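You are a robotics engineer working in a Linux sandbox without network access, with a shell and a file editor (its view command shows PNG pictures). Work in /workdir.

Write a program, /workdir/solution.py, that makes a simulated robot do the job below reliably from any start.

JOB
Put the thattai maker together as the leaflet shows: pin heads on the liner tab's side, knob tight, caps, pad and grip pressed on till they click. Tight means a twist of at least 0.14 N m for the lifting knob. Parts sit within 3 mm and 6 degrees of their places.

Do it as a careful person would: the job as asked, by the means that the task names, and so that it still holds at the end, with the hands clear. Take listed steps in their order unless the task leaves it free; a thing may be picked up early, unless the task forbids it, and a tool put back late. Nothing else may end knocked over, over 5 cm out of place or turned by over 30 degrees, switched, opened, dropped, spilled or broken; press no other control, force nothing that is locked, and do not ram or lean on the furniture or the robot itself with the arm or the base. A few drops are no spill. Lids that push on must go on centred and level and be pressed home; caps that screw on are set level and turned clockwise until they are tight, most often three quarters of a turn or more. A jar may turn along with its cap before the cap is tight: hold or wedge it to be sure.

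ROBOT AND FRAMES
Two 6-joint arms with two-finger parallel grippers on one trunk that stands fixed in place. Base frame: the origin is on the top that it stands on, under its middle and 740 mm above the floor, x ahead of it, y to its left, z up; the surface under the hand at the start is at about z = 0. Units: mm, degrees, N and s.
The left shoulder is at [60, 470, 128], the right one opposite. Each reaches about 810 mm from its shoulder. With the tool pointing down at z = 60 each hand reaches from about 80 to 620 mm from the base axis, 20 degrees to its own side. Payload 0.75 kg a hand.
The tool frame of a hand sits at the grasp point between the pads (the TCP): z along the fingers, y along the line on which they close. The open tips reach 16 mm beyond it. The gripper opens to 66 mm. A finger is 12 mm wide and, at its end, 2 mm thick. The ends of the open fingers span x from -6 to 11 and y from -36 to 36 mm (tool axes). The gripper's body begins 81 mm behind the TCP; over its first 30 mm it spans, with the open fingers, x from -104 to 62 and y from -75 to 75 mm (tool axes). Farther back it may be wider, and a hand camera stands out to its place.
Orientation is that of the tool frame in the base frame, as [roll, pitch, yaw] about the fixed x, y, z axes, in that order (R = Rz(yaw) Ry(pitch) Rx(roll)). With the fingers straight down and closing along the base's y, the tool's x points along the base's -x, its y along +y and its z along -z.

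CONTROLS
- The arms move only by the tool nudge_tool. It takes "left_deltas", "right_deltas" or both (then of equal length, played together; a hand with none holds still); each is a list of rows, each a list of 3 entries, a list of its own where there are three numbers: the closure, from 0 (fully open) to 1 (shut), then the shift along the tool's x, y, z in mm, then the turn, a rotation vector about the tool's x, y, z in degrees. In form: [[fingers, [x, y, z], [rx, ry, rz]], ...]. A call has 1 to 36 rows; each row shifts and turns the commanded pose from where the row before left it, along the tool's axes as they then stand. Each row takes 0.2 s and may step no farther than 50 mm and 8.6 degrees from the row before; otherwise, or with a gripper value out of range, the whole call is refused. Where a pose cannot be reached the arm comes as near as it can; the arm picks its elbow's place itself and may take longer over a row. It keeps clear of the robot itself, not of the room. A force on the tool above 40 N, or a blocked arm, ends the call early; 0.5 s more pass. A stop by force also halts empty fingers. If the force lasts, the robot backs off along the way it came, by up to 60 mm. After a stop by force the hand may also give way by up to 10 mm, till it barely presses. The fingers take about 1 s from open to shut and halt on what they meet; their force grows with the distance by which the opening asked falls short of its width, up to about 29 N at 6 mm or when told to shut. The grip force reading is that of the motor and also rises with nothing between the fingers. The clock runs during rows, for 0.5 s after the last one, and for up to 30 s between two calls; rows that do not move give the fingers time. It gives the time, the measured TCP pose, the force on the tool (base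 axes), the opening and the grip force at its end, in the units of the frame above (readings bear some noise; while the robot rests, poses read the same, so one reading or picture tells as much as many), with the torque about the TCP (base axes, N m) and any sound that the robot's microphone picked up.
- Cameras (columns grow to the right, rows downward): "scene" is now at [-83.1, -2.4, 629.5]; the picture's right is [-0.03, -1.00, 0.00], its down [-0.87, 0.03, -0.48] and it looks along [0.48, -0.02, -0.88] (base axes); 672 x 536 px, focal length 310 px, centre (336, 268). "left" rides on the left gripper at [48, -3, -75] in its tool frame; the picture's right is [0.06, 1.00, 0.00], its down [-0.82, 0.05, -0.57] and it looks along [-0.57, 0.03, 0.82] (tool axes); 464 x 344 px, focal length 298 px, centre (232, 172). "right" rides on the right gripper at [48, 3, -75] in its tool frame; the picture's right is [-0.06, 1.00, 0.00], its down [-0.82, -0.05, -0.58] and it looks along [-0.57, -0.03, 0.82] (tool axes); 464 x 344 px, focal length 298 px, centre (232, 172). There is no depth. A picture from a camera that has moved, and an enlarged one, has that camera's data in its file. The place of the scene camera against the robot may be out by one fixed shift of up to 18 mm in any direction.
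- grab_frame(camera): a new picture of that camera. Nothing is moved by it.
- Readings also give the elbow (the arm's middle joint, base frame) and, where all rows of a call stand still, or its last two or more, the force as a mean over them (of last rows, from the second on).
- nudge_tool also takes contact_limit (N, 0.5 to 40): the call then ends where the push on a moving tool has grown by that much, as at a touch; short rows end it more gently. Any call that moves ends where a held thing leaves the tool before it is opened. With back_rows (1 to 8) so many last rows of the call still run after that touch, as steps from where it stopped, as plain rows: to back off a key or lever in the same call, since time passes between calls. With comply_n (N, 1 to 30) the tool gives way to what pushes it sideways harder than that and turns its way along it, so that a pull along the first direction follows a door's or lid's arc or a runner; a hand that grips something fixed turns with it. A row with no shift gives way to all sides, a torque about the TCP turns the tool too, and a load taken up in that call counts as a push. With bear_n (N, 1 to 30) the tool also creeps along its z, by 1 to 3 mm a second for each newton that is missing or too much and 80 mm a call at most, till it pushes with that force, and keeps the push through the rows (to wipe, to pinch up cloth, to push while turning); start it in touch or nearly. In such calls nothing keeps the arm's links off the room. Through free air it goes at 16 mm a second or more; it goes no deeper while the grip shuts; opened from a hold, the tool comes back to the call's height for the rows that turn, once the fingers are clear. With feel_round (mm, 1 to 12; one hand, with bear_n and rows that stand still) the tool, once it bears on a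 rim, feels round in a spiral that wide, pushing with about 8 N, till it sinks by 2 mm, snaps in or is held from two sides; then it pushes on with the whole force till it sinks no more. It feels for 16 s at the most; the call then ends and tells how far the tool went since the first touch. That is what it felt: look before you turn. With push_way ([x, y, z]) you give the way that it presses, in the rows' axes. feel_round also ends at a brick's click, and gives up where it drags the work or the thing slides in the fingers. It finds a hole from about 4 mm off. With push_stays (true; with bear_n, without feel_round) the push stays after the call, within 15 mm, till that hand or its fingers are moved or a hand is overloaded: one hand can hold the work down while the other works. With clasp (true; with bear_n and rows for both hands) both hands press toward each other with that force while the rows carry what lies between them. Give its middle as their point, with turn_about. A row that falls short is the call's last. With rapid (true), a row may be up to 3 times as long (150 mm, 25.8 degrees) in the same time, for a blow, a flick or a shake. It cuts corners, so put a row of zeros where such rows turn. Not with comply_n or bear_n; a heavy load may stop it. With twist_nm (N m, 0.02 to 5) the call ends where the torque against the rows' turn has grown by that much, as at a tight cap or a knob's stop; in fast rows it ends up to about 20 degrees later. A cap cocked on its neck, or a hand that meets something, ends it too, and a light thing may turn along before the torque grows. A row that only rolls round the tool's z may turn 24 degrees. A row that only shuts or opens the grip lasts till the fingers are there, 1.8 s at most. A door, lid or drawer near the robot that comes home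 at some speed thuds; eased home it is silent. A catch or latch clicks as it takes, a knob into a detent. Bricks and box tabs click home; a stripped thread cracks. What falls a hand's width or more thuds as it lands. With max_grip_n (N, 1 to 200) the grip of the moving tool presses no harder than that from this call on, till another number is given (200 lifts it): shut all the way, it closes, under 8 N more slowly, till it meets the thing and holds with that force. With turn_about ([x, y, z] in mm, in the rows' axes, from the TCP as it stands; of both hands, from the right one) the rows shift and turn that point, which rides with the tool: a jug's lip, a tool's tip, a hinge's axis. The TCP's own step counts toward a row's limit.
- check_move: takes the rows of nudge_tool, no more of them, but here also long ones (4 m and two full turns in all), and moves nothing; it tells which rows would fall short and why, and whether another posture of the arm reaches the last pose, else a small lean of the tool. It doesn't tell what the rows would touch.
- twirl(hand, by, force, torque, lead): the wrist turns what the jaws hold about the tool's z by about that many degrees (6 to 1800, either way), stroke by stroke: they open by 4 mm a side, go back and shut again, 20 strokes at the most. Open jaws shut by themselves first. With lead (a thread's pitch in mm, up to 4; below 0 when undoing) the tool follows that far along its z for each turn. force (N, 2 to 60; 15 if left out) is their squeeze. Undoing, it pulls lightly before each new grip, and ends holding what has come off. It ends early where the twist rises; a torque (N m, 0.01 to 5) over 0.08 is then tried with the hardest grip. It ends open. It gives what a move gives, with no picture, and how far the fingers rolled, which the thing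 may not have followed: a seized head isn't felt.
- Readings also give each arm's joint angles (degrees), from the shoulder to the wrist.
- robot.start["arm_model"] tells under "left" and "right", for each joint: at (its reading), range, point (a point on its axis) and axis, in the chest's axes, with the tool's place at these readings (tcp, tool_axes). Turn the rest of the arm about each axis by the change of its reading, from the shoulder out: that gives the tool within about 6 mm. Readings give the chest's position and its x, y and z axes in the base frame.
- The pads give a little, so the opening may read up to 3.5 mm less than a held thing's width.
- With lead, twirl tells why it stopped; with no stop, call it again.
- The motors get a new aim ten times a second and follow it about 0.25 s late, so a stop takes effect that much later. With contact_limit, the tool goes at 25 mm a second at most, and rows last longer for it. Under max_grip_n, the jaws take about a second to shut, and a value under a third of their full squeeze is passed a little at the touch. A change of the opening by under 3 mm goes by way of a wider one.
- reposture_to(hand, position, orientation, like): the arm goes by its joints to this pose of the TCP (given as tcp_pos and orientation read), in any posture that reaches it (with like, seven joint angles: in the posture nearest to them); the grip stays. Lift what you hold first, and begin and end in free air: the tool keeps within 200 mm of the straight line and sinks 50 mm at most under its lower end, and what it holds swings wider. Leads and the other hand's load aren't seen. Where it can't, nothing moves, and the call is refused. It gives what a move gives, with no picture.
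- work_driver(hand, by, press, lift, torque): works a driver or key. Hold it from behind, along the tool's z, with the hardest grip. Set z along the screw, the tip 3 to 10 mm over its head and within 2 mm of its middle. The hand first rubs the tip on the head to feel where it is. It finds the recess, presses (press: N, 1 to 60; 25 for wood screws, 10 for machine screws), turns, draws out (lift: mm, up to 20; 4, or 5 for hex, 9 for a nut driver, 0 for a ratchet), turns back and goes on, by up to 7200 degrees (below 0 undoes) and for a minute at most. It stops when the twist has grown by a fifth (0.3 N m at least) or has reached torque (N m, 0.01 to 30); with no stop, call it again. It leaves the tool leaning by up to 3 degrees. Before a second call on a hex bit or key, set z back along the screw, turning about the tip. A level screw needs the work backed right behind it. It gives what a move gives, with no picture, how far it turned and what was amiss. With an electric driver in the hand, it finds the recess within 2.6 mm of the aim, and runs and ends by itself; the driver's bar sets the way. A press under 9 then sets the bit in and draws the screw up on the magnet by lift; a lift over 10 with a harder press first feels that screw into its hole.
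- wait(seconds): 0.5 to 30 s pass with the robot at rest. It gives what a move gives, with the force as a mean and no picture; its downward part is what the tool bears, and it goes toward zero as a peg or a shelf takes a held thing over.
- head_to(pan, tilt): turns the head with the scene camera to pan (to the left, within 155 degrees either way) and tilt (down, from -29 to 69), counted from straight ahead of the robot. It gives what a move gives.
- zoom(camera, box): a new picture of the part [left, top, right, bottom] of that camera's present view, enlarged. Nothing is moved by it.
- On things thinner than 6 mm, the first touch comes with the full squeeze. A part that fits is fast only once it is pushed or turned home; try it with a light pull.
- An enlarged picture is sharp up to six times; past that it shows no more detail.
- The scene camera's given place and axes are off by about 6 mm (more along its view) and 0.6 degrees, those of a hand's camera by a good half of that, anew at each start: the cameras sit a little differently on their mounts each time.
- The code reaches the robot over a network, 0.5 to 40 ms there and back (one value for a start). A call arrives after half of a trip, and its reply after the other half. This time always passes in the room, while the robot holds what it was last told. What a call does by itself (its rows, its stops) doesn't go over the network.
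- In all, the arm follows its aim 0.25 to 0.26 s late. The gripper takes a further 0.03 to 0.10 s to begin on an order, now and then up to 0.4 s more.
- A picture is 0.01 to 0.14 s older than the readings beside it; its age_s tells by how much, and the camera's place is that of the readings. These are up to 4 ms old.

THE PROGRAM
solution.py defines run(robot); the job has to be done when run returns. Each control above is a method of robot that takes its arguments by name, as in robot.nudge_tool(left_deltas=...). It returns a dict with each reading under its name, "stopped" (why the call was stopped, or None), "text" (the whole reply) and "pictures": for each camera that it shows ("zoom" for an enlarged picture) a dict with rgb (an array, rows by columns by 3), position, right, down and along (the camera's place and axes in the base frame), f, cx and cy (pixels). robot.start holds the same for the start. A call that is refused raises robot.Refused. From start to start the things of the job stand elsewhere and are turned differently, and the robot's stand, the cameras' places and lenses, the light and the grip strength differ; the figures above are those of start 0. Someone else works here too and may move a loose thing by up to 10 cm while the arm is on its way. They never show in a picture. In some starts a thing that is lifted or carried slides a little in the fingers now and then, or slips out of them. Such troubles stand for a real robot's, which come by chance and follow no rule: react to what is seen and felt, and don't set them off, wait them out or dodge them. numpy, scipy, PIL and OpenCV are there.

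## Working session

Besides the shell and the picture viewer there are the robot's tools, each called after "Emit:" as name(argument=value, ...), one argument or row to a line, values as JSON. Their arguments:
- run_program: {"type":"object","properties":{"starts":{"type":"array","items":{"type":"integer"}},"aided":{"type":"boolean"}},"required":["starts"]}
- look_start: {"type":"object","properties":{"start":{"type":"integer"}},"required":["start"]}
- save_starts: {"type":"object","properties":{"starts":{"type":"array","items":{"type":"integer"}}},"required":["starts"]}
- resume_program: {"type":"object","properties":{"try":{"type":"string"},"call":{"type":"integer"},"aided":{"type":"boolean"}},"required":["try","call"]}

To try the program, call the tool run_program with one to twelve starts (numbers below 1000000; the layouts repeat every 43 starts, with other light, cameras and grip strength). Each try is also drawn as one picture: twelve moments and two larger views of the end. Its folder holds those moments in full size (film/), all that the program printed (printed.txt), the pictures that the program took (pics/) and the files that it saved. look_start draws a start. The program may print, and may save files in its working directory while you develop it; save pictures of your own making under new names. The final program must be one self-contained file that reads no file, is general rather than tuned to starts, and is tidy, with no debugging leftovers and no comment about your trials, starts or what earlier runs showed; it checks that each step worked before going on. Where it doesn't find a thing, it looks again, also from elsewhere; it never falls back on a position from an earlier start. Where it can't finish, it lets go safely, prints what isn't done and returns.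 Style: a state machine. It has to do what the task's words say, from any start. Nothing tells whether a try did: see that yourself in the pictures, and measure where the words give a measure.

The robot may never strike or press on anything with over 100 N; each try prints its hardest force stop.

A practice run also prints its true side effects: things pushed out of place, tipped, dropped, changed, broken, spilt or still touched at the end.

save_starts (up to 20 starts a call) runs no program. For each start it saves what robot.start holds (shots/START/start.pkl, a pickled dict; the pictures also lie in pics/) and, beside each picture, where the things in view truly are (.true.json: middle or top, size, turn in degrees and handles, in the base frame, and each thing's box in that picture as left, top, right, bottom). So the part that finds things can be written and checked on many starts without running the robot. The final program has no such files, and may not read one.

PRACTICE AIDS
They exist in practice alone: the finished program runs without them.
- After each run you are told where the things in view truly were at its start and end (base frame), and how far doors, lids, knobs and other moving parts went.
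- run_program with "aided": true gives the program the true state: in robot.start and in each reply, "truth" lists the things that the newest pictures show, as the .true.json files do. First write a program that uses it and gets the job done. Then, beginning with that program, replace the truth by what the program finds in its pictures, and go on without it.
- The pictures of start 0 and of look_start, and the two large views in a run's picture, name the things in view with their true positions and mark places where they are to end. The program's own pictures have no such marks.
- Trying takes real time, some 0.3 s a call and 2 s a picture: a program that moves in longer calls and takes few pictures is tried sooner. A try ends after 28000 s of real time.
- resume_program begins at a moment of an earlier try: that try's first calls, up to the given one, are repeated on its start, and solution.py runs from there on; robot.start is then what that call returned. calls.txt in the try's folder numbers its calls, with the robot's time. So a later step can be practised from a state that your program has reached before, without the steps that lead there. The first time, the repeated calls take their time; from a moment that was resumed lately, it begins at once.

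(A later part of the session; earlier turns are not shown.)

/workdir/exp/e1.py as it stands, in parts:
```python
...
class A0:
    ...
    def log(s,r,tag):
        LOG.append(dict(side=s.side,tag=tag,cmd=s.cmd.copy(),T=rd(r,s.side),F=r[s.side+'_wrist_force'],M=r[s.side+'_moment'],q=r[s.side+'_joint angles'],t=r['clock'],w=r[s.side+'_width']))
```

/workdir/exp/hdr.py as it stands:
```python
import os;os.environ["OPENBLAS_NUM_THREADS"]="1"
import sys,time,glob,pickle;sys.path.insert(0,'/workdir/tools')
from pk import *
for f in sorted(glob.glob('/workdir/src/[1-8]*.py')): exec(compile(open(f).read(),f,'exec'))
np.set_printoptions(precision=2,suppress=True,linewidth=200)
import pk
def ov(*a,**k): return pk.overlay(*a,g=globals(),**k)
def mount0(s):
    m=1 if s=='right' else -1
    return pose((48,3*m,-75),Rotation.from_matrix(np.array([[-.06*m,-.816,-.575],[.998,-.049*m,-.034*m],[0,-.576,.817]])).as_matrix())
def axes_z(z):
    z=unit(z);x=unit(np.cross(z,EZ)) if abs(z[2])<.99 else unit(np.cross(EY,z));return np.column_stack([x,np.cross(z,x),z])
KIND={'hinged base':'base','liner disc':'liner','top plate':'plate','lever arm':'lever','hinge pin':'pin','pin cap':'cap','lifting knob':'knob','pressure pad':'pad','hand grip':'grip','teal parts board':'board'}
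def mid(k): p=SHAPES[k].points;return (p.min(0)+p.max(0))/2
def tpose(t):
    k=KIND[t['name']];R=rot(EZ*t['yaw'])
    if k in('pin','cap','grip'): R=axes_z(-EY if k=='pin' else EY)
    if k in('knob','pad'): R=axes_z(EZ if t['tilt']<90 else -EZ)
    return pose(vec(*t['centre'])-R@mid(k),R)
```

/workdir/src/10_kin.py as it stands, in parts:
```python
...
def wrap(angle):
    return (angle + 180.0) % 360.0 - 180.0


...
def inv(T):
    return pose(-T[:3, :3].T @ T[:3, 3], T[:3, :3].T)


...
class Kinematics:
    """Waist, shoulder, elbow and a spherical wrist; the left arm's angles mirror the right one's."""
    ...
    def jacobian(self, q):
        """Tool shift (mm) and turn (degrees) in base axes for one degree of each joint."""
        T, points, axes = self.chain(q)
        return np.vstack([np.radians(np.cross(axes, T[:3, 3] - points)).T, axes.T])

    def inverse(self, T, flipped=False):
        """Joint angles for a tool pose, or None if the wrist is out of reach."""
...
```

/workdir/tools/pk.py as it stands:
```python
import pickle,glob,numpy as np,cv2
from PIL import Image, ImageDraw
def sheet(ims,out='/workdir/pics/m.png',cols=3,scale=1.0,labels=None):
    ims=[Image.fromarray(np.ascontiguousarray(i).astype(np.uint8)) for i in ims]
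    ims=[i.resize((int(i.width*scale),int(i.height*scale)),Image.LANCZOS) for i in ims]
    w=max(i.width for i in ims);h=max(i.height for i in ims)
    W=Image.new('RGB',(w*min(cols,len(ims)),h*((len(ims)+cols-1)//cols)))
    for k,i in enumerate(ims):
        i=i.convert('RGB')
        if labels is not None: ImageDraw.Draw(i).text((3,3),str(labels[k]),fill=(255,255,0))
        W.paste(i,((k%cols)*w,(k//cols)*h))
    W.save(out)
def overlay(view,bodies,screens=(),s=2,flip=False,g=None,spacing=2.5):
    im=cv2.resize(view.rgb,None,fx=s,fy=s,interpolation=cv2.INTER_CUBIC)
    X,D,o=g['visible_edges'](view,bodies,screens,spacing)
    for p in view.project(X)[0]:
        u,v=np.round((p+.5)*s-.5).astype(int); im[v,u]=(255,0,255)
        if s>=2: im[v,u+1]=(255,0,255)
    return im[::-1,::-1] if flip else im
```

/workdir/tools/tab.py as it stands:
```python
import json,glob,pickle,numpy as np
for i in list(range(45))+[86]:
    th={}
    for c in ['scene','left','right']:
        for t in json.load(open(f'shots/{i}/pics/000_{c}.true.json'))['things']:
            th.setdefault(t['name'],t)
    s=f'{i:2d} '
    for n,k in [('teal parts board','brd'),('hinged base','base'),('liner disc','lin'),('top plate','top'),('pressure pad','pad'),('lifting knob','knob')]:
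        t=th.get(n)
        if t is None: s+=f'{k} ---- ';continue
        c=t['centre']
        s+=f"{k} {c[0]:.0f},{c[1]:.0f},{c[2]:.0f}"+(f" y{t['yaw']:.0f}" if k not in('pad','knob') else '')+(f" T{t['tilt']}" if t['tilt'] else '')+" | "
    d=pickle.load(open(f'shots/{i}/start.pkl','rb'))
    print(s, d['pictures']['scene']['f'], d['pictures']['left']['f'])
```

View /workdir/start0/pics/000_scene.png

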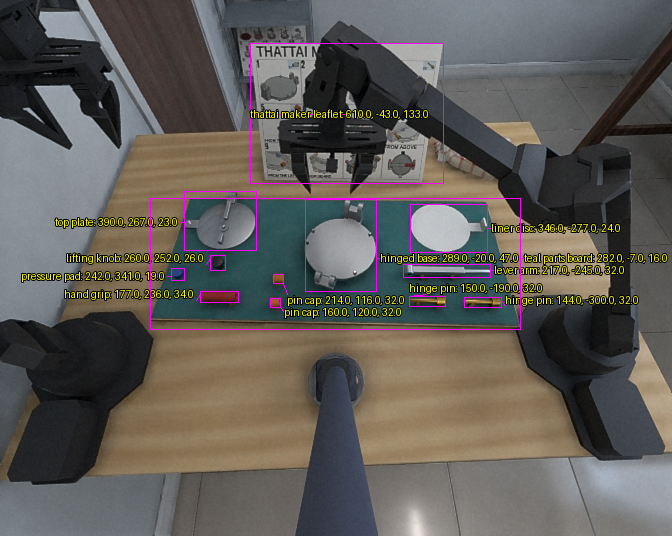

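```bash
cd /workdir && ls pics runs runs/011_start27 && ls runs/011_start27/pics | head -30 && python3 tools/tab.py | cut -c1-190 && cat shots/22/pics/000_scene.true.json | head -c 3500
```

```text
pics:
all20.png
m.png
m2.png
m3.png

runs:
004_start16
005_start16
006_start16
007_start16
008_start27
008_start39
008_start4
009_start22
010_start22
011_start2
011_start23
011_start27
011_start29
011_start7

runs/011_start27:
calls.txt
film
film.png
log.pkl
pics
printed.txt
solution.py
000_left.json
000_left.png
000_right.json
000_right.png
000_scene.json
000_scene.png
005_scene.json
005_scene.png
006_zoom.json
006_zoom.png
007_zoom.json
007_zoom.png
008_zoom.json
008_zoom.png
009_zoom.json
009_zoom.png
010_zoom.json
010_zoom.png
011_zoom.json
011_zoom.png
012_zoom.json
012_zoom.png
013_zoom.json
013_zoom.png
014_zoom.json
014_zoom.png
015_zoom.json
015_zoom.png
016_zoom.json
016_zoom.png
 0 brd 282,-7,16 y-94 | base 289,-20,47 y67 | lin 346,-277,24 y-94 | top 390,267,23 y-94 | pad 242,341,19 | knob 260,252,26 |  310.3 298.0
 1 brd 358,16,16 y-89 | base 300,-1,47 y69 | lin 441,-249,24 y-89 | top 425,272,23 y-89 | pad 179,343,12 T44 | knob 508,96,26 |  280.1 298.0
 2 brd 305,-24,16 y-90 | base 324,-24,47 y-90 | lin 371,-328,24 y-89 | top 309,209,23 y-175 | pad 91,323,7 T180 | knob 225,407,14 |  317.6 298.0
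 3 brd 255,-20,16 y-90 | base 193,-67,47 y-84 | lin 326,-303,24 y-175 | top 325,236,23 y-90 | pad 182,58,19 | knob 60,203,14 |  343.0 298.0
 4 brd 347,-19,16 y-91 | base 366,-19,47 y-91 | lin 400,-297,24 y-1 | top 418,240,23 y85 | pad 128,210,7 | knob 136,320,14 |  330.0 298.0
 5 brd 344,-3,16 y-94 | base 347,-35,47 y99 | lin 401,-317,24 y179 | top 380,270,23 y-119 | pad 196,89,19 | knob 183,187,14 |  275.7 298.0
 6 brd 308,-52,16 y-90 | base 292,-103,47 y94 | lin 390,-316,24 y-90 | top 376,204,23 y-90 | pad 111,274,7 | knob 111,193,14 |  328.2 298.0
 7 brd 305,-20,16 y-90 | base 324,-20,47 y-90 | lin 357,-274,24 y-84 | top 387,192,23 y-6 | pad 129,331,11 T88 | knob 85,254,14 |  328.4 298.0
 8 brd ---- base 309,42,47 y15 | lin 317,-259,24 y-89 | top 296,262,23 y-89 | pad 148,280,19 | knob 192,374,26 |  325.3 298.0
 9 brd ---- base 395,28,47 y174 | lin 392,-332,24 y-111 | top 419,394,23 y-160 | pad 175,201,13 T46 | knob 234,74,26 |  268.2 298.0
10 brd 312,-11,16 y-91 | base 377,-23,47 y-7 | lin 393,-359,24 y-5 | top 361,270,23 y121 | pad 109,357,7 | knob 187,68,26 |  251.8 298.0
11 brd 335,2,16 y-88 | base 354,2,47 y-88 | lin 407,-355,24 y-93 | top 360,289,23 y113 | pad 346,126,19 | knob 230,439,14 |  281.2 298.0
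12 brd ---- base 304,0,47 y7 | lin 346,-232,24 y-83 | top 332,304,23 y-177 | pad 166,294,19 | knob 199,360,14 |  347.4 298.0
13 brd 294,-35,16 y-89 | base 313,-35,47 y-89 | lin 377,-299,24 y-89 | top 310,206,23 y95 | pad 223,416,7 | knob 257,340,26 |  284.2 298.0
14 brd 305,-20,16 y-90 | base 251,-38,47 y-74 | lin 385,-285,24 y-90 | top 301,316,23 y2 | pad 113,180,7 | knob 270,120,26 |  285.9 298.0
15 brd ---- base 364,16,47 y-91 | lin 424,-324,24 y108 | top 260,434,19 y87 T6 | pad 173,229,13 T43 | knob 334,144,26 |  301.2 298.0
16 brd 339,20,16 y-93 | base 398,38,47 y92 | lin 412,-323,24 y-82 | top 418,317,23 y24 | pad 173,318,7 | knob 244,192,26 |  329.2 298.0
17 brd 310,-28,16 y-91 | base 329,-28,47 y-91 | lin 386,-294,24 y-91 | top 351,232,23 y105 | pad 109,150,7 | knob 284,400,14 |  262.1 298.0
18 brd 298,-23,16 y-90 | base 364,-39,47 y1 | lin 362,-280,24 y-104 | top 368,228,23 y172 | pad 150,2,19 | knob 162,49,26 |  336.2 298.0
19 brd 352,20,16 y-89 | base 371,20,47 y-89 | lin 437,-244,24 y-89 | top 431,255,23 y-6 | pad 268,200,19 | knob 215,180,26 |  316.8 298.0
20 brd 355,30,16 y-90 | base 306,-24,47 y-89 | lin 437,-299,24 y-11 | top 425,286,23 y-90 | pad 207,423,7 | knob 350,448,14 |  261.2 298.0
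21 brd 305,80,16 y-90 | base 324,80,47 y-90 | lin 403,-116,24 y-95 | top 347,348,23 y-75 | pad 78,279,7 | knob 115,343,14 |  310.6 298.0
22 brd 334,-43,16 y-90 | base 353,-43,47 y-90 | lin 395,-312,24 y-81 | top 405,212,23 y-90 | pad 154,156,7 | knob 343,330,26 |  253.3 298.0
23 brd 299,3,16 y-90 | base 318,3,47 y-90 | lin 371,-361,24 y-89 | top 370,253,23 y-25 | pad 217,315,19 | knob 90,311,14 T180 |  261.1 298.0
24 brd 359,-24,16 y-91 | base 360,-46,47 y-172 | lin 410,-310,24 y95 | top 441,270,23 y0 | pad 295,134,19 | knob 220,283,26 |  349.4 298.0
25 brd ---- base 390,-24,47 y95 | lin 396,-257,24 y70 | top 430,379,23 y-172 | pad 186,452,7 T180 | knob 286,314,26 |  270.4 298.0
26 brd 357,-25,16 y-91 | base 376,-25,47 y-91 | lin 432,-291,24 y-91 | top 435,240,23 y-175 | pad 243,-11,19 | knob 285,334,26 |  309.6 298.0
27 brd 291,-41,16 y-90 | base 310,-42,47 y-90 | lin 370,-307,24 y-90 | top 362,214,23 y-90 | pad 364,90,19 | knob 83,228,14 |  326.5 298.0
28 brd 355,-20,16 y-90 | base 437,27,47 y169 | lin 418,-258,24 y-176 | top 426,257,23 y-94 | pad 305,331,19 | knob 158,200,14 |  328.5 298.0
29 brd 317,10,16 y-90 | base 336,9,47 y-90 | lin 381,-296,24 y172 | top 387,265,23 y-90 | pad 82,270,7 | knob 132,366,14 T90 |  295.5 298.0
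30 brd 349,-31,16 y-89 | base 417,-13,47 y-170 | lin 434,-295,24 y-89 | top 396,330,23 y70 | pad 216,27,19 | knob 132,248,14 |  287.0 298.0
31 brd 352,32,16 y-92 | base 371,32,47 y-92 | lin 434,-242,24 y85 | top 429,286,23 y-92 | pad 210,433,7 | knob 331,145,26 |  283.6 298.0
32 brd 255,30,16 y-90 | base 322,107,47 y-8 | lin 332,-275,24 y-59 | top 320,373,23 y131 | pad 52,79,7 | knob 68,277,14 |  300.8 298.0
33 brd ---- base 285,-2,47 y-85 | lin 375,-277,24 y9 | top 387,223,23 y-3 | pad 195,366,19 | knob 240,304,26 |  327.4 298.0
34 brd 305,-20,16 y-90 | base 324,-20,47 y-90 | lin 379,-368,24 y68 | top 388,195,23 y-5 | pad 96,302,7 | knob 149,289,26 |  281.2 298.0
35 brd 305,-20,16 y-90 | base 204,-24,47 y-85 | lin 375,-326,24 y-98 | top 372,299,23 y-3 | pad 99,155,7 T180 | knob 102,290,14 |  251.7 298.0
36 brd ---- base 226,-3,47 y96 | lin 429,-247,24 y-89 | top 440,356,23 y172 | pad 221,448,7 | knob 287,408,14 |  302.6 298.0
37 brd 299,-35,16 y-92 | base 318,-35,47 y-92 | lin 377,-356,24 y-82 | top 363,296,23 y-45 | pad 118,-7,7 | knob 419,93,26 |  294.8 298.0
38 brd 306,1,16 y-89 | base 371,-47,47 y95 | lin 376,-249,24 y88 | top 369,214,23 y80 | pad 239,191,19 | knob 263,78,26 |  313.2 298.0
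39 brd 305,-20,16 y-90 | base 368,-41,47 y-84 | lin 385,-285,24 y-90 | top 375,235,23 y-90 | pad 125,358,7 | knob 111,51,14 |  305.9 298.0
40 brd 296,-32,16 y-91 | base 366,-75,47 y-88 | lin 370,-299,24 y-91 | top 372,222,23 y-91 | pad 433,89,19 | knob 163,3,26 |  327.5 298.0
41 brd 250,-15,16 y-90 | base 269,-15,47 y-90 | lin 328,-357,24 y180 | top 346,311,23 y169 | pad 101,24,19 | knob 164,384,14 |  313.1 298.0
42 brd 340,-28,16 y-88 | base 399,8,47 y-174 | lin 431,-290,24 y-88 | top 367,228,23 y-178 | pad 251,242,19 | knob 334,346,26 |  298.2 298.0
43 brd 282,-7,16 y-94 | base 289,-20,47 y67 | lin 346,-277,24 y-94 | top 390,267,23 y-94 | pad 242,341,19 | knob 260,252,26 |  265.3 298.0
44 brd 358,15,16 y-89 | base 300,-2,47 y69 | lin 441,-249,24 y-89 | top 425,272,23 y-89 | pad 179,343,12 T44 | knob 508,96,26 |  296.2 298.0
86 brd ---- base 289,-20,47 y67 | lin 346,-276,24 y-94 | top 390,267,23 y-94 | pad 242,341,19 | knob 260,252,26 |  327.6 298.0
{"time_s": 0.0, "things": [{"name": "hinged base", "centre": [353.0, -43.0, 47.0], "size": [160.0, 206.0, 69.0], "yaw": -90.0, "tilt": 0, "foot_top_z": [12.0, 81.0], "box": [325, 176, 381, 241]}, {"name": "liner disc", "centre": [395.0, -312.0, 24.0], "size": [170.0, 140.0, 24.0], "yaw": -81.0, "tilt": 0, "foot_top_z": [12.0, 36.0], "box": [413, 182, 474, 220]}, {"name": "top plate", "centre": [405.0, 212.0, 23.0], "size": [171.0, 169.0, 22.0], "yaw": -90.0, "tilt": 0, "foot_top_z": [12.0, 34.0], "box": [238, 172, 296, 220]}, {"name": "lever arm", "centre": [282.0, -284.0, 32.0], "size": [20.0, 20.0, 182.0], "yaw": 180.0, "tilt": 90, "foot_top_z": [22.0, 42.0], "box": [407, 223, 474, 233]}, {"name": "hinge pin", "centre": [212.0, -233.0, 32.0], "size": [18.0, 18.0, 70.0], "yaw": 89.0, "tilt": 90, "foot_top_z": [23.0, 41.0],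 "box": [412, 247, 440, 254]}, {"name": "hinge pin", "centre": [212.0, -343.0, 32.0], "size": [18.0, 18.0, 70.0], "yaw": 89.0, "tilt": 90, "foot_top_z": [23.0, 41.0], "box": [454, 248, 483, 255]}, {"name": "pressure pad", "centre": [154.0, 156.0, 7.0], "size": [22.0, 22.0, 14.0], "yaw": -131.0, "tilt": 0, "foot_top_z": [0.0, 14.0], "box": [274, 269, 283, 278]}, {"name": "lifting knob", "centre": [343.0, 330.0, 26.0], "size": [28.0, 28.0, 28.0], "yaw": 143.0, "tilt": 0, "foot_top_z": [12.0, 40.0], "box": [217, 204, 228, 215]}, {"name": "hand grip", "centre": [216.0, 193.0, 34.0], "size": [22.0, 22.0, 72.0], "yaw": -90.0, "tilt": 90, "foot_top_z": [22.0, 45.0], "box": [250, 244, 279, 253]}, {"name": "pin cap", "centre": [260.0, 76.0, 32.0], "size": [18.0, 18.0, 18.0], "yaw": -90.0, "tilt": 88, "foot_top_z": [23.0, 41.0], "box": [306, 231, 313, 238]}, {"name": "pin cap", "centre": [205.0, 77.0, 32.0], "size": [18.0, 18.0, 18.0], "yaw": -90.0, "tilt": 88, "foot_top_z": [23.0, 41.0], "box": [305, 249, 312, 256]}, {"name": "teal parts board", "centre": [334.0, -43.0, 16.0], "size": [760.0, 330.0, 31.0], "yaw": -90.0, "tilt": 0, "foot_top_z": [0.0, 31.0], "box": [211, 173, 497, 272]}, {"name": "thattai maker leaflet", "centre": [671.0, -72.0, 133.0], "size": [420.0, 193.0, 265.0], "yaw": -90.0, "tilt": 0, "foot_top_z": [0.0, 265.0], "box": [287, 36, 447, 159]}]}
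```

```bash
cd /workdir && ls runs/004_start16/pics | grep png | head -50; ls runs/005_start16/pics | grep png | head -50; cat runs/004_start16/calls.txt | head -40
```

```text
000_left.png
000_right.png
000_scene.png
002_scene.png
000_left.png
000_right.png
000_scene.png
002_scene.png
1 1.2 s head_to
2 1.2 s grab_frame
```

```bash
cd /workdir && for d in runs/006_start16 runs/007_start16 runs/008_start27; do echo $d; ls $d/pics | grep png | tr '\n' ' '; echo; done
```

```text
runs/006_start16
000_left.png 000_right.png 000_scene.png 002_scene.png 003_zoom.png 004_zoom.png 005_zoom.png 006_zoom.png 007_zoom.png 008_zoom.png 009_zoom.png 010_zoom.png 011_zoom.png 012_zoom.png 013_zoom.png 014_zoom.png 015_zoom.png 
runs/007_start16
000_left.png 000_right.png 000_scene.png 002_right.png 003_zoom.png 004_zoom.png 005_zoom.png 006_zoom.png 007_zoom.png 008_zoom.png 009_zoom.png 010_zoom.png 011_zoom.png 013_right.png 014_zoom.png 015_zoom.png 016_zoom.png 017_zoom.png 018_zoom.png 019_zoom.png 023_scene.png 024_zoom.png 025_zoom.png 026_zoom.png 027_zoom.png 028_zoom.png 029_zoom.png 030_zoom.png 031_zoom.png 032_zoom.png 033_zoom.png 034_zoom.png 035_zoom.png 036_zoom.png 
runs/008_start27
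000_left.png 000_right.png 000_scene.png 063_zoom.png 066_zoom.png 069_zoom.png 
```

```bash
cd /workdir && cat > /tmp/a.py <<'E'
exec(open('/workdir/exp/hdr.py').read())
ims=[np.array(Image.open(f'runs/007_start16/pics/{n:03d}_zoom.png').convert('RGB')) for n in (14,15,16,17,18,19,24,25,26)]
sheet(ims,cols=3,scale=.8,labels=(14,15,16,17,18,19,24,25,26))
E
python3 /tmp/a.py
```

```text
(no output)
```

View /workdir/pics/m.png

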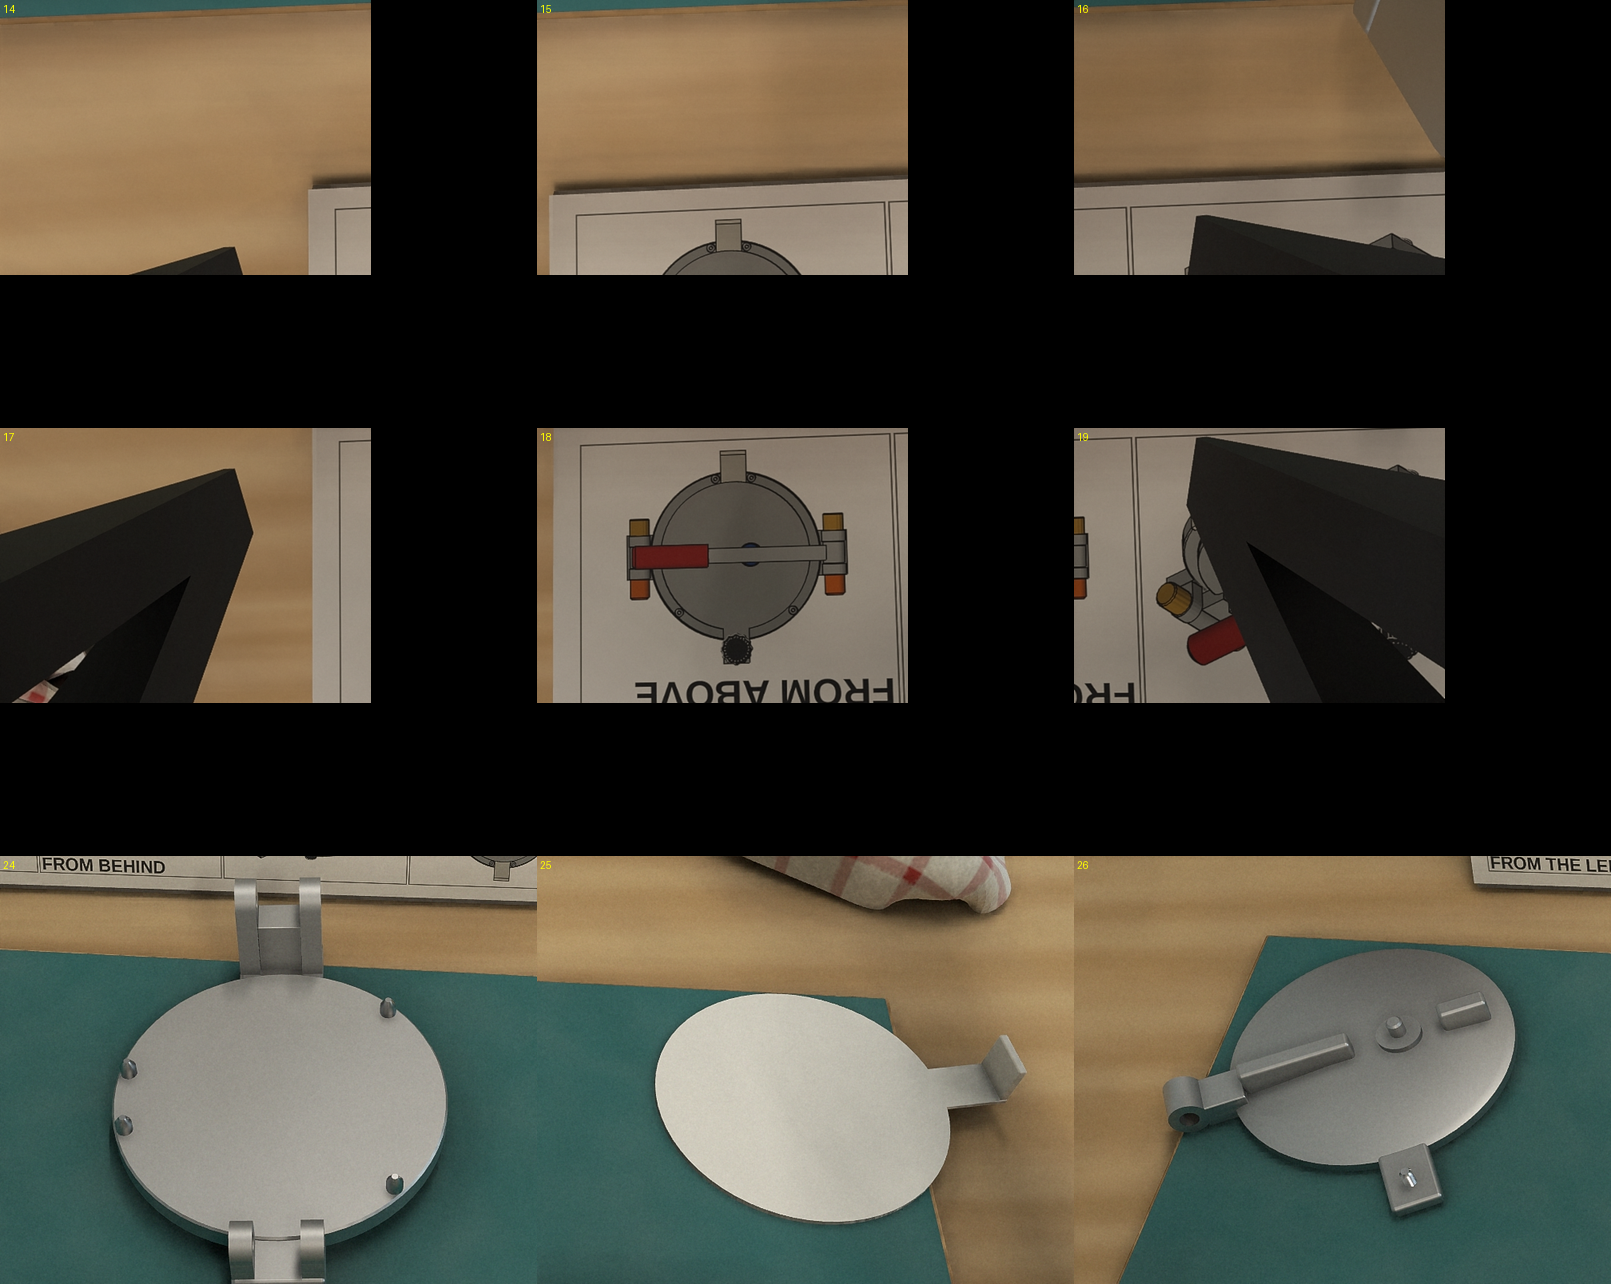

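```bash
cd /workdir && cat > /tmp/a.py <<'E'
exec(open('/workdir/exp/hdr.py').read())
N=(27,28,29,30,31,32,33,34,35)
ims=[np.array(Image.open(f'runs/007_start16/pics/{n:03d}_zoom.png').convert('RGB'))[100:440,60:620] for n in N]
sheet(ims,cols=3,scale=1,labels=N)
E
python3 /tmp/a.py
```

```text
(no output)
```

View /workdir/pics/m.png

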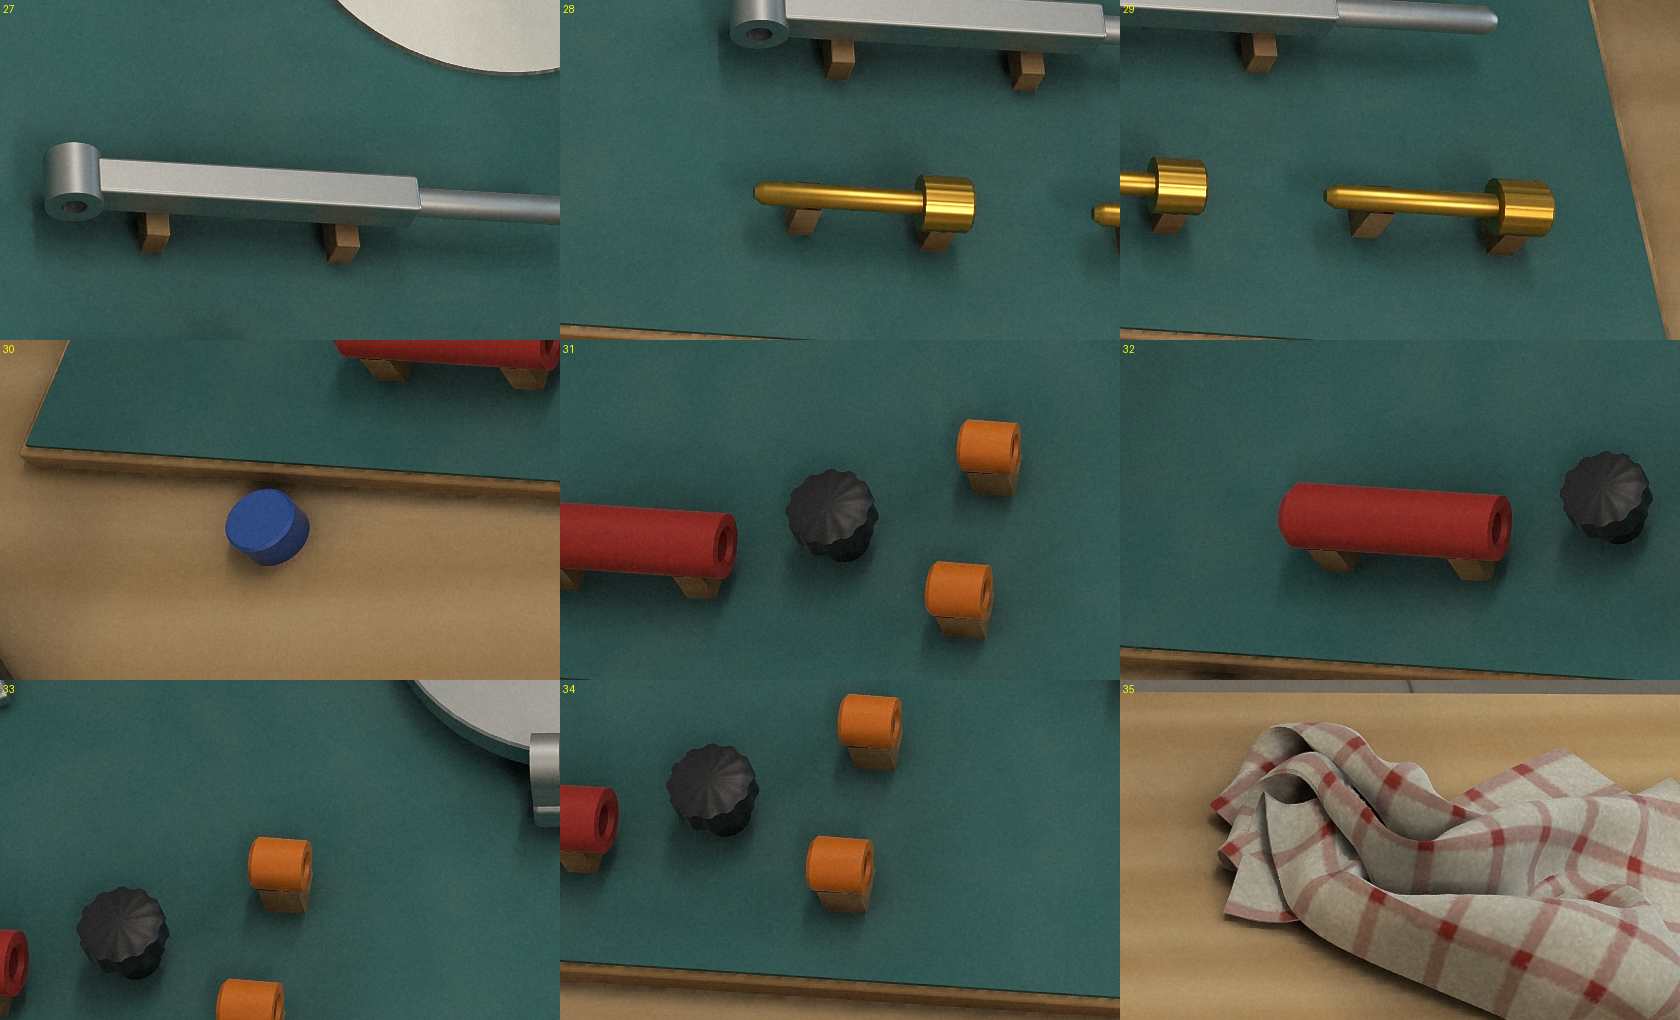

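```bash
cd /workdir && cat > /tmp/a.py <<'E'
exec(open('/workdir/exp/hdr.py').read())
np.set_printoptions(precision=3)
for st in (27,2,7):
  P,L,TR=pickle.load(open(f'runs/011_start{st}/log.pkl','rb'))
  for side in('right','left'):
    K=Kinematics(side);X=[];Y=[];G=[]
    for l in L:
        if l['side']!=side: continue
        q=K.inverse(l['T']);c=K.inverse(l['cmd'])
        if c is None or np.abs(wrap(q-c)).max()>3: continue
        J=K.jacobian(q);tau=np.degrees(J[:3]).T@np.array(l['F'])/1000+J[3:].T@np.array(l['M'])
        X.append(wrap(q-c));Y.append(tau);G.append(np.degrees(J[2])/1000)
    X,Y,G=map(np.array,(X,Y,G))
    print(st,side,len(X))
    out=[]
    for j in range(6):
        A=np.c_[X[:,j],np.ones(len(X))];k=np.linalg.lstsq(A,Y[:,j],rcond=None)[0]
        out.append([k[0],k[1],np.std(Y[:,j]-A@k),np.std(Y[:,j]),np.std(X[:,j])])
    print(np.array(out).T)
E
python3 /tmp/a.py; cat exp/e3m.py; python3 -c "
import pickle;d=pickle.load(open('/workdir/shots/22/start.pkl','rb'));print(d.keys());print(d['text'][:1500] if 'text' in d else '');print(d['arm_model']['left'])"
```

```text
27 right 50
[[ 0.32  -0.082  2.714  0.149 -0.598 -0.013]
 [ 0.068  0.252  0.25  -0.027  0.078 -0.001]
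 [ 0.452  0.653  1.597  0.186  1.292  0.038]
 [ 0.456  0.655  1.997  0.193  1.31   0.038]
 [ 0.187  0.576  0.442  0.343  0.357  0.317]]
27 left 49
[[ 0.523 -0.506  3.561  0.073 -1.619  0.009]
 [ 0.024  0.544 -0.039  0.019  0.361  0.003]
 [ 0.286  0.44   1.926  0.126  1.78   0.026]
 [ 0.295  0.557  2.719  0.128  1.849  0.026]
 [ 0.138  0.675  0.539  0.259  0.309  0.243]]
2 right 50
[[ 0.194 -0.186  3.52   0.132 -0.468  0.03 ]
 [ 0.086  0.196 -0.839 -0.045  0.085  0.004]
 [ 0.474  0.601  1.583  0.198  1.488  0.033]
 [ 0.476  0.611  2.305  0.204  1.494  0.035]
 [ 0.242  0.601  0.476  0.399  0.281  0.336]]
2 left 49
[[ 0.588 -0.579  4.462  0.114 -1.801  0.056]
 [ 0.032  0.631  0.179  0.04   0.514 -0.01 ]
 [ 0.324  0.407  1.7    0.131  1.73   0.025]
 [ 0.331  0.56   2.748  0.133  1.835  0.028]
 [ 0.112  0.664  0.484  0.24   0.338  0.248]]
7 right 50
[[ 0.086 -0.113  0.423  0.104  0.595  0.015]
 [ 0.091  0.409  0.667 -0.041  0.388  0.003]
 [ 0.411  0.42   2.143  0.19   1.436  0.032]
 [ 0.411  0.426  2.161  0.192  1.46   0.032]
 [ 0.25   0.597  0.656  0.304  0.44   0.315]]
7 left 49
[[ 0.408 -0.268  2.368  0.187 -2.366  0.015]
 [-0.052  0.43  -0.538  0.059 -0.178  0.004]
 [ 0.266  0.299  1.523  0.116  1.337  0.032]
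 [ 0.278  0.359  2.261  0.127  1.61   0.032]
 [ 0.194  0.744  0.706  0.271  0.379  0.259]]
PICS=[]
def proj(p,X):
    d=np.array(X)-p['position']
    return p['cx']+p['f']*d@p['right']/(d@p['along']), p['cy']+p['f']*d@p['down']/(d@p['along'])
def run(robot):
    R=A0(robot,'right');L=A0(robot,'left')
    R.go(pose((330,-450,250),hand_axes(20)));L.go(pose((330,430,250),hand_axes(-20)))
    robot.head_to(pan=0,tilt=58)
    r=robot.grab_frame(camera='scene');p=r['pictures']['scene'];TR=r['truth']
    PICS.append(dict(tag='scene',pic=p))
    th={t['name']:np.array(t['centre']) for t in TR[::-1]}
    def zs(X,h,tag,**k):
        u,v=proj(p,X);u=int(u);v=int(v);h=int(max(56,h*p['f']/253))
        PICS.append(dict(tag=tag,pic=robot.zoom(camera='scene',box=[max(0,u-h),max(0,v-int(h*.8)),min(672,u+h),v+int(h*.8)])['pictures']['zoom'],**k))
    zs((280,0,0),230,'board');zs((280,230,0),130,'L');zs((280,-230,0),130,'R')
    for t in TR:
        if t['name'].split()[0] not in('teal','checked','thattai'): zs(t['centre'],max(t['size'])/3.5,t['name'],truth=t)
    rng=np.random.default_rng(1)
    def snap(A,r,tag):
        g=robot.grab_frame(camera=A.side)
        PICS.append(dict(tag=tag,side=A.side,T=rd(r,A.side),cmd=A.cmd,w=r[A.side+'_width'],pic=g['pictures'][A.side]))
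    for A,m in((R,1),(L,-1)):
        n=0
        while n<22:
            T=pose((rng.uniform(180,420),-m*rng.uniform(20,330),rng.uniform(125,150)),rot(EY*rng.uniform(-12,12))@hand_axes(m*rng.choice([90,90,90,45,0,135,180]),rng.choice([0,0,20,20,35])))
            q=A.K.inverse(T)
            if q is None or (q<JOINT_RANGE[:,0]).any() or (q>JOINT_RANGE[:,1]).any() or q[1]<-10 or q[4]<25 or abs(q[5])>150: continue
            n+=1
            if gap(A.cmd,T)[1]>100: A.go(pose((300,-m*150,150),hand_axes(90*m,0)))
            snap(A,A.go(T,hold=2),'pose')
            if n%7==0:
                for s in(1,-1):
                    A.go(A.K.forward(q+s*2.5*vec(1,1,-1,1,1,1)));snap(A,A.go(T,hold=2),'back')
        T=pose((250,-m*150,330),hand_axes(90*m,0))
        A.go(T)
        zs(T[:3,3]+EZ*50,100,'hand',side=A.side,T=LOG[-1]['T'])
        T=pose(th['hinged base']+vec(0,-m*50,60),hand_axes(90*m,0));A.go(T)
        for g in(0,.35,.7,1):
            A.g=g;A.go(T);snap(A,A.go(T,hold=3),'fing')
        A.g=0
        A.go(shifted(A.cmd,EZ*100));A.go(pose((330,-430*m,250),hand_axes(20*m)))
    pickle.dump((PICS,LOG,TR),open('log.pkl','wb'))
dict_keys(['stopped', 'text', 'clock', 'left_tcp_pos', 'left_orientation', 'left_wrist_force', 'left_moment', 'left_width', 'left_grip_force', 'left_joint angles', 'left_elbow', 'right_tcp_pos', 'right_orientation', 'right_wrist_force', 'right_moment', 'right_width', 'right_grip_force', 'right_joint angles', 'right_elbow', 'chest position', 'chest axes', 'head pan, tilt', 'pictures', 'arm_model'])
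clock: 0.0
left_tcp_pos: [361.1, 209.0, 232.5]
left_orientation: [179.3, -0.7, 179.7]
left_wrist_force: [0.0, 0.0, -0.5]
left_moment: [0.0, -0.02, -0.04]
left_width: 65.9
left_grip_force: 0.1
left_joint angles: [41.0, 8.3, 0.0, 78.7, -0.1, 94.0, 40.6]
left_elbow: [136.8, 403.1, 415.8]
right_tcp_pos: [348.8, -55.6, 231.3]
right_orientation: [-179.2, -0.5, -179.9]
right_wrist_force: [-0.6, -0.5, 0.3]
right_moment: [-0.03, 0.02, 0.02]
right_width: 65.9
right_grip_force: 0.2
right_joint angles: [55.1, 35.8, 0.0, 35.8, 0.0, 109.3, 54.9]
right_elbow: [188.0, -286.1, 336.1]
chest position: [0.0, 0.1, 128.0]
chest axes: [[1.0, -0.0004, 0.0], [0.0004, 1.0, 0.0], [0.0, 0.0, 1.0]]
head pan, tilt: [0.0, 65.8]
{'at': [40.95, 8.28, 0.0, 78.7, -0.06, 94.02, 40.6], 'range': [[-175.0, 175.0], [-104.0, 70.0], [0.0, 0.0], [2.0, 178.0], [-175.0, 175.0], [-105.0, 126.0], [-175.0, 175.0]], 'point': [[60.0, 470.0, -48.0], [60.0, 470.0, 0.0], [60.0, 470.0, 0.0], [137.1, 403.1, 288.3], [288.0, 272.2, 298.9], [363.4, 206.7, 304.2], [362.1, 208.0, 199.4]], 'axis': [[0.0, 0.0, -1.0], [0.6554, 0.7553, 0.0], [0.0, 0.0, 0.0], [0.6554, 0.7553, 0.0], [-0.7542, 0.6545, -0.0528], [0.6554, 0.7553, 0.001], [0.0124, -0.0121, 0.9999]], 'slides': [False, False, False, False, False, False, False], 'tcp': [361.0, 209.1, 104.5], 'tool_axes': [[-0.9999, 0.0052, 0.0117], [0.0054, 0.9999, 0.0121], [-0.0116, 0.0121, -0.9999]]}
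```

```bash
cd /workdir && cat > /tmp/a.py <<'E'
exec(open('/workdir/exp/hdr.py').read())
np.set_printoptions(precision=3)
for st in (27,2):
  P,L,TR=pickle.load(open(f'runs/011_start{st}/log.pkl','rb'))
  for side in('right','left'):
   for w in(0,.1,1,2,4,8,'3'):
    K=Kinematics(side);X=[];Y=[]
    for l in L:
        if l['side']!=side: continue
        q=K.inverse(l['T']);c=K.inverse(l['cmd'])
        if c is None or np.abs(wrap(q-c)).max()>3: continue
        J=K.jacobian(q);J[:3]=np.degrees(J[:3])/1000
        if w=='3': Ji=np.c_[np.linalg.inv(J[:3,:3].T),np.zeros((3,3))]
        elif w==0: Ji=np.linalg.pinv(J[:3].T)
        else: Ji=np.linalg.solve(J@J.T+np.diag([1e-5]*3+[w*w]*3),J)[:3]
        X.append(np.c_[Ji*wrap(q-c),Ji[:,:3]]);Y.append(l['F'])
    A=np.vstack(X);y=np.concatenate(Y);k=np.linalg.lstsq(A,y,rcond=None)[0]
    print(st,side,w,k,np.std(y-A@k).round(2),np.std(y).round(2))
E
python3 /tmp/a.py
```

```text
27 right 0 [0.404 1.742 4.012 0.313 1.615 0.    0.051 0.083 0.79 ] 3.33 4.27
27 right 0.1 [ 0.192  2.685  0.263 -1.191  0.732  0.005  0.007 -0.002  0.312] 2.46 4.27
27 right 1 [ 0.49   2.364  2.176  0.276  1.408 -0.444  0.002  0.001  0.521] 3.13 4.27
27 right 2 [ 0.488  1.972  3.341  0.249  1.579 -0.911  0.02   0.049  0.684] 3.27 4.27
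27 right 4 [ 0.475  1.808  3.828  0.242  1.61  -2.9    0.023  0.077  0.762] 3.32 4.27
27 right 8 [  0.473   1.761   3.968   0.246   1.614 -10.861   0.023   0.086   0.785] 3.33 4.27
27 right 3 [0.102 1.529 1.216 0.    0.    0.    0.005 0.386 0.672] 3.27 4.27
27 left 0 [ 1.2    1.746  6.747  1.435  4.526  0.     0.044 -0.158 -0.129] 3.77 5.94
27 left 0.1 [ 0.199  3.214  0.138  3.2   -0.069  0.15  -0.017 -0.353  0.438] 3.03 5.94
27 left 1 [ 1.448  2.56   3.408  1.446  3.663 -0.529  0.124 -0.285  0.135] 3.75 5.94
27 left 2 [ 1.575  2.059  5.555  1.36   4.466 -1.793  0.126 -0.217 -0.059] 3.77 5.94
27 left 4 [ 1.549  1.832  6.42   1.366  4.53  -6.377  0.118 -0.177 -0.114] 3.77 5.94
27 left 8 [  1.534   1.765   6.667   1.373   4.531 -24.65    0.116  -0.165  -0.127] 3.77 5.94
27 left 3 [ 0.122  1.007  2.358 -0.     0.     0.     0.038  0.349  0.497] 4.0 5.94
2 right 0 [ 1.291  1.548  5.362  1.694  3.039 -0.     0.177  0.159 -0.547] 3.21 4.78
2 right 0.1 [ 0.619  2.484  0.798 -0.645 -1.179 -0.544 -0.09   0.995  0.503] 2.77 4.78
2 right 1 [ 1.447  2.166  3.046  2.399  2.317  0.46   0.155  0.193 -0.49 ] 3.12 4.78
2 right 2 [ 1.064  1.787  4.548  1.847  3.036  2.426  0.223  0.101 -0.564] 3.17 4.78
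2 right 4 [ 0.925  1.613  5.143  1.712  3.074  8.261  0.235  0.114 -0.567] 3.2 4.78
2 right 8 [ 0.891  1.562  5.31   1.687  3.067 30.823  0.236  0.12  -0.567] 3.21 4.78
2 right 3 [ 0.034  1.251  1.889  0.    -0.     0.     0.039  0.626  0.064] 3.45 4.78
2 left 0 [ 0.87   1.664  8.236  0.545  3.889  0.     0.043  0.035 -0.072] 3.27 5.92
2 left 0.1 [ 0.252  3.09   0.524  2.199 -0.194  0.1   -0.034 -0.643  0.323] 2.77 5.92
2 left 1 [ 0.581  2.528  4.372  0.541  3.499 -0.05   0.049 -0.153  0.336] 3.23 5.92
2 left 2 [ 0.838  1.993  6.85   0.535  3.916 -0.54   0.069 -0.026  0.066] 3.26 5.92
2 left 4 [ 0.94   1.756  7.851  0.552  3.908 -2.326  0.075  0.017 -0.036] 3.27 5.92
2 left 8 [ 0.965  1.687  8.137  0.555  3.894 -9.378  0.076  0.029 -0.064] 3.27 5.92
2 left 3 [ 0.306  0.753  3.202 -0.    -0.     0.     0.027  0.285  0.499] 3.66 5.92
```

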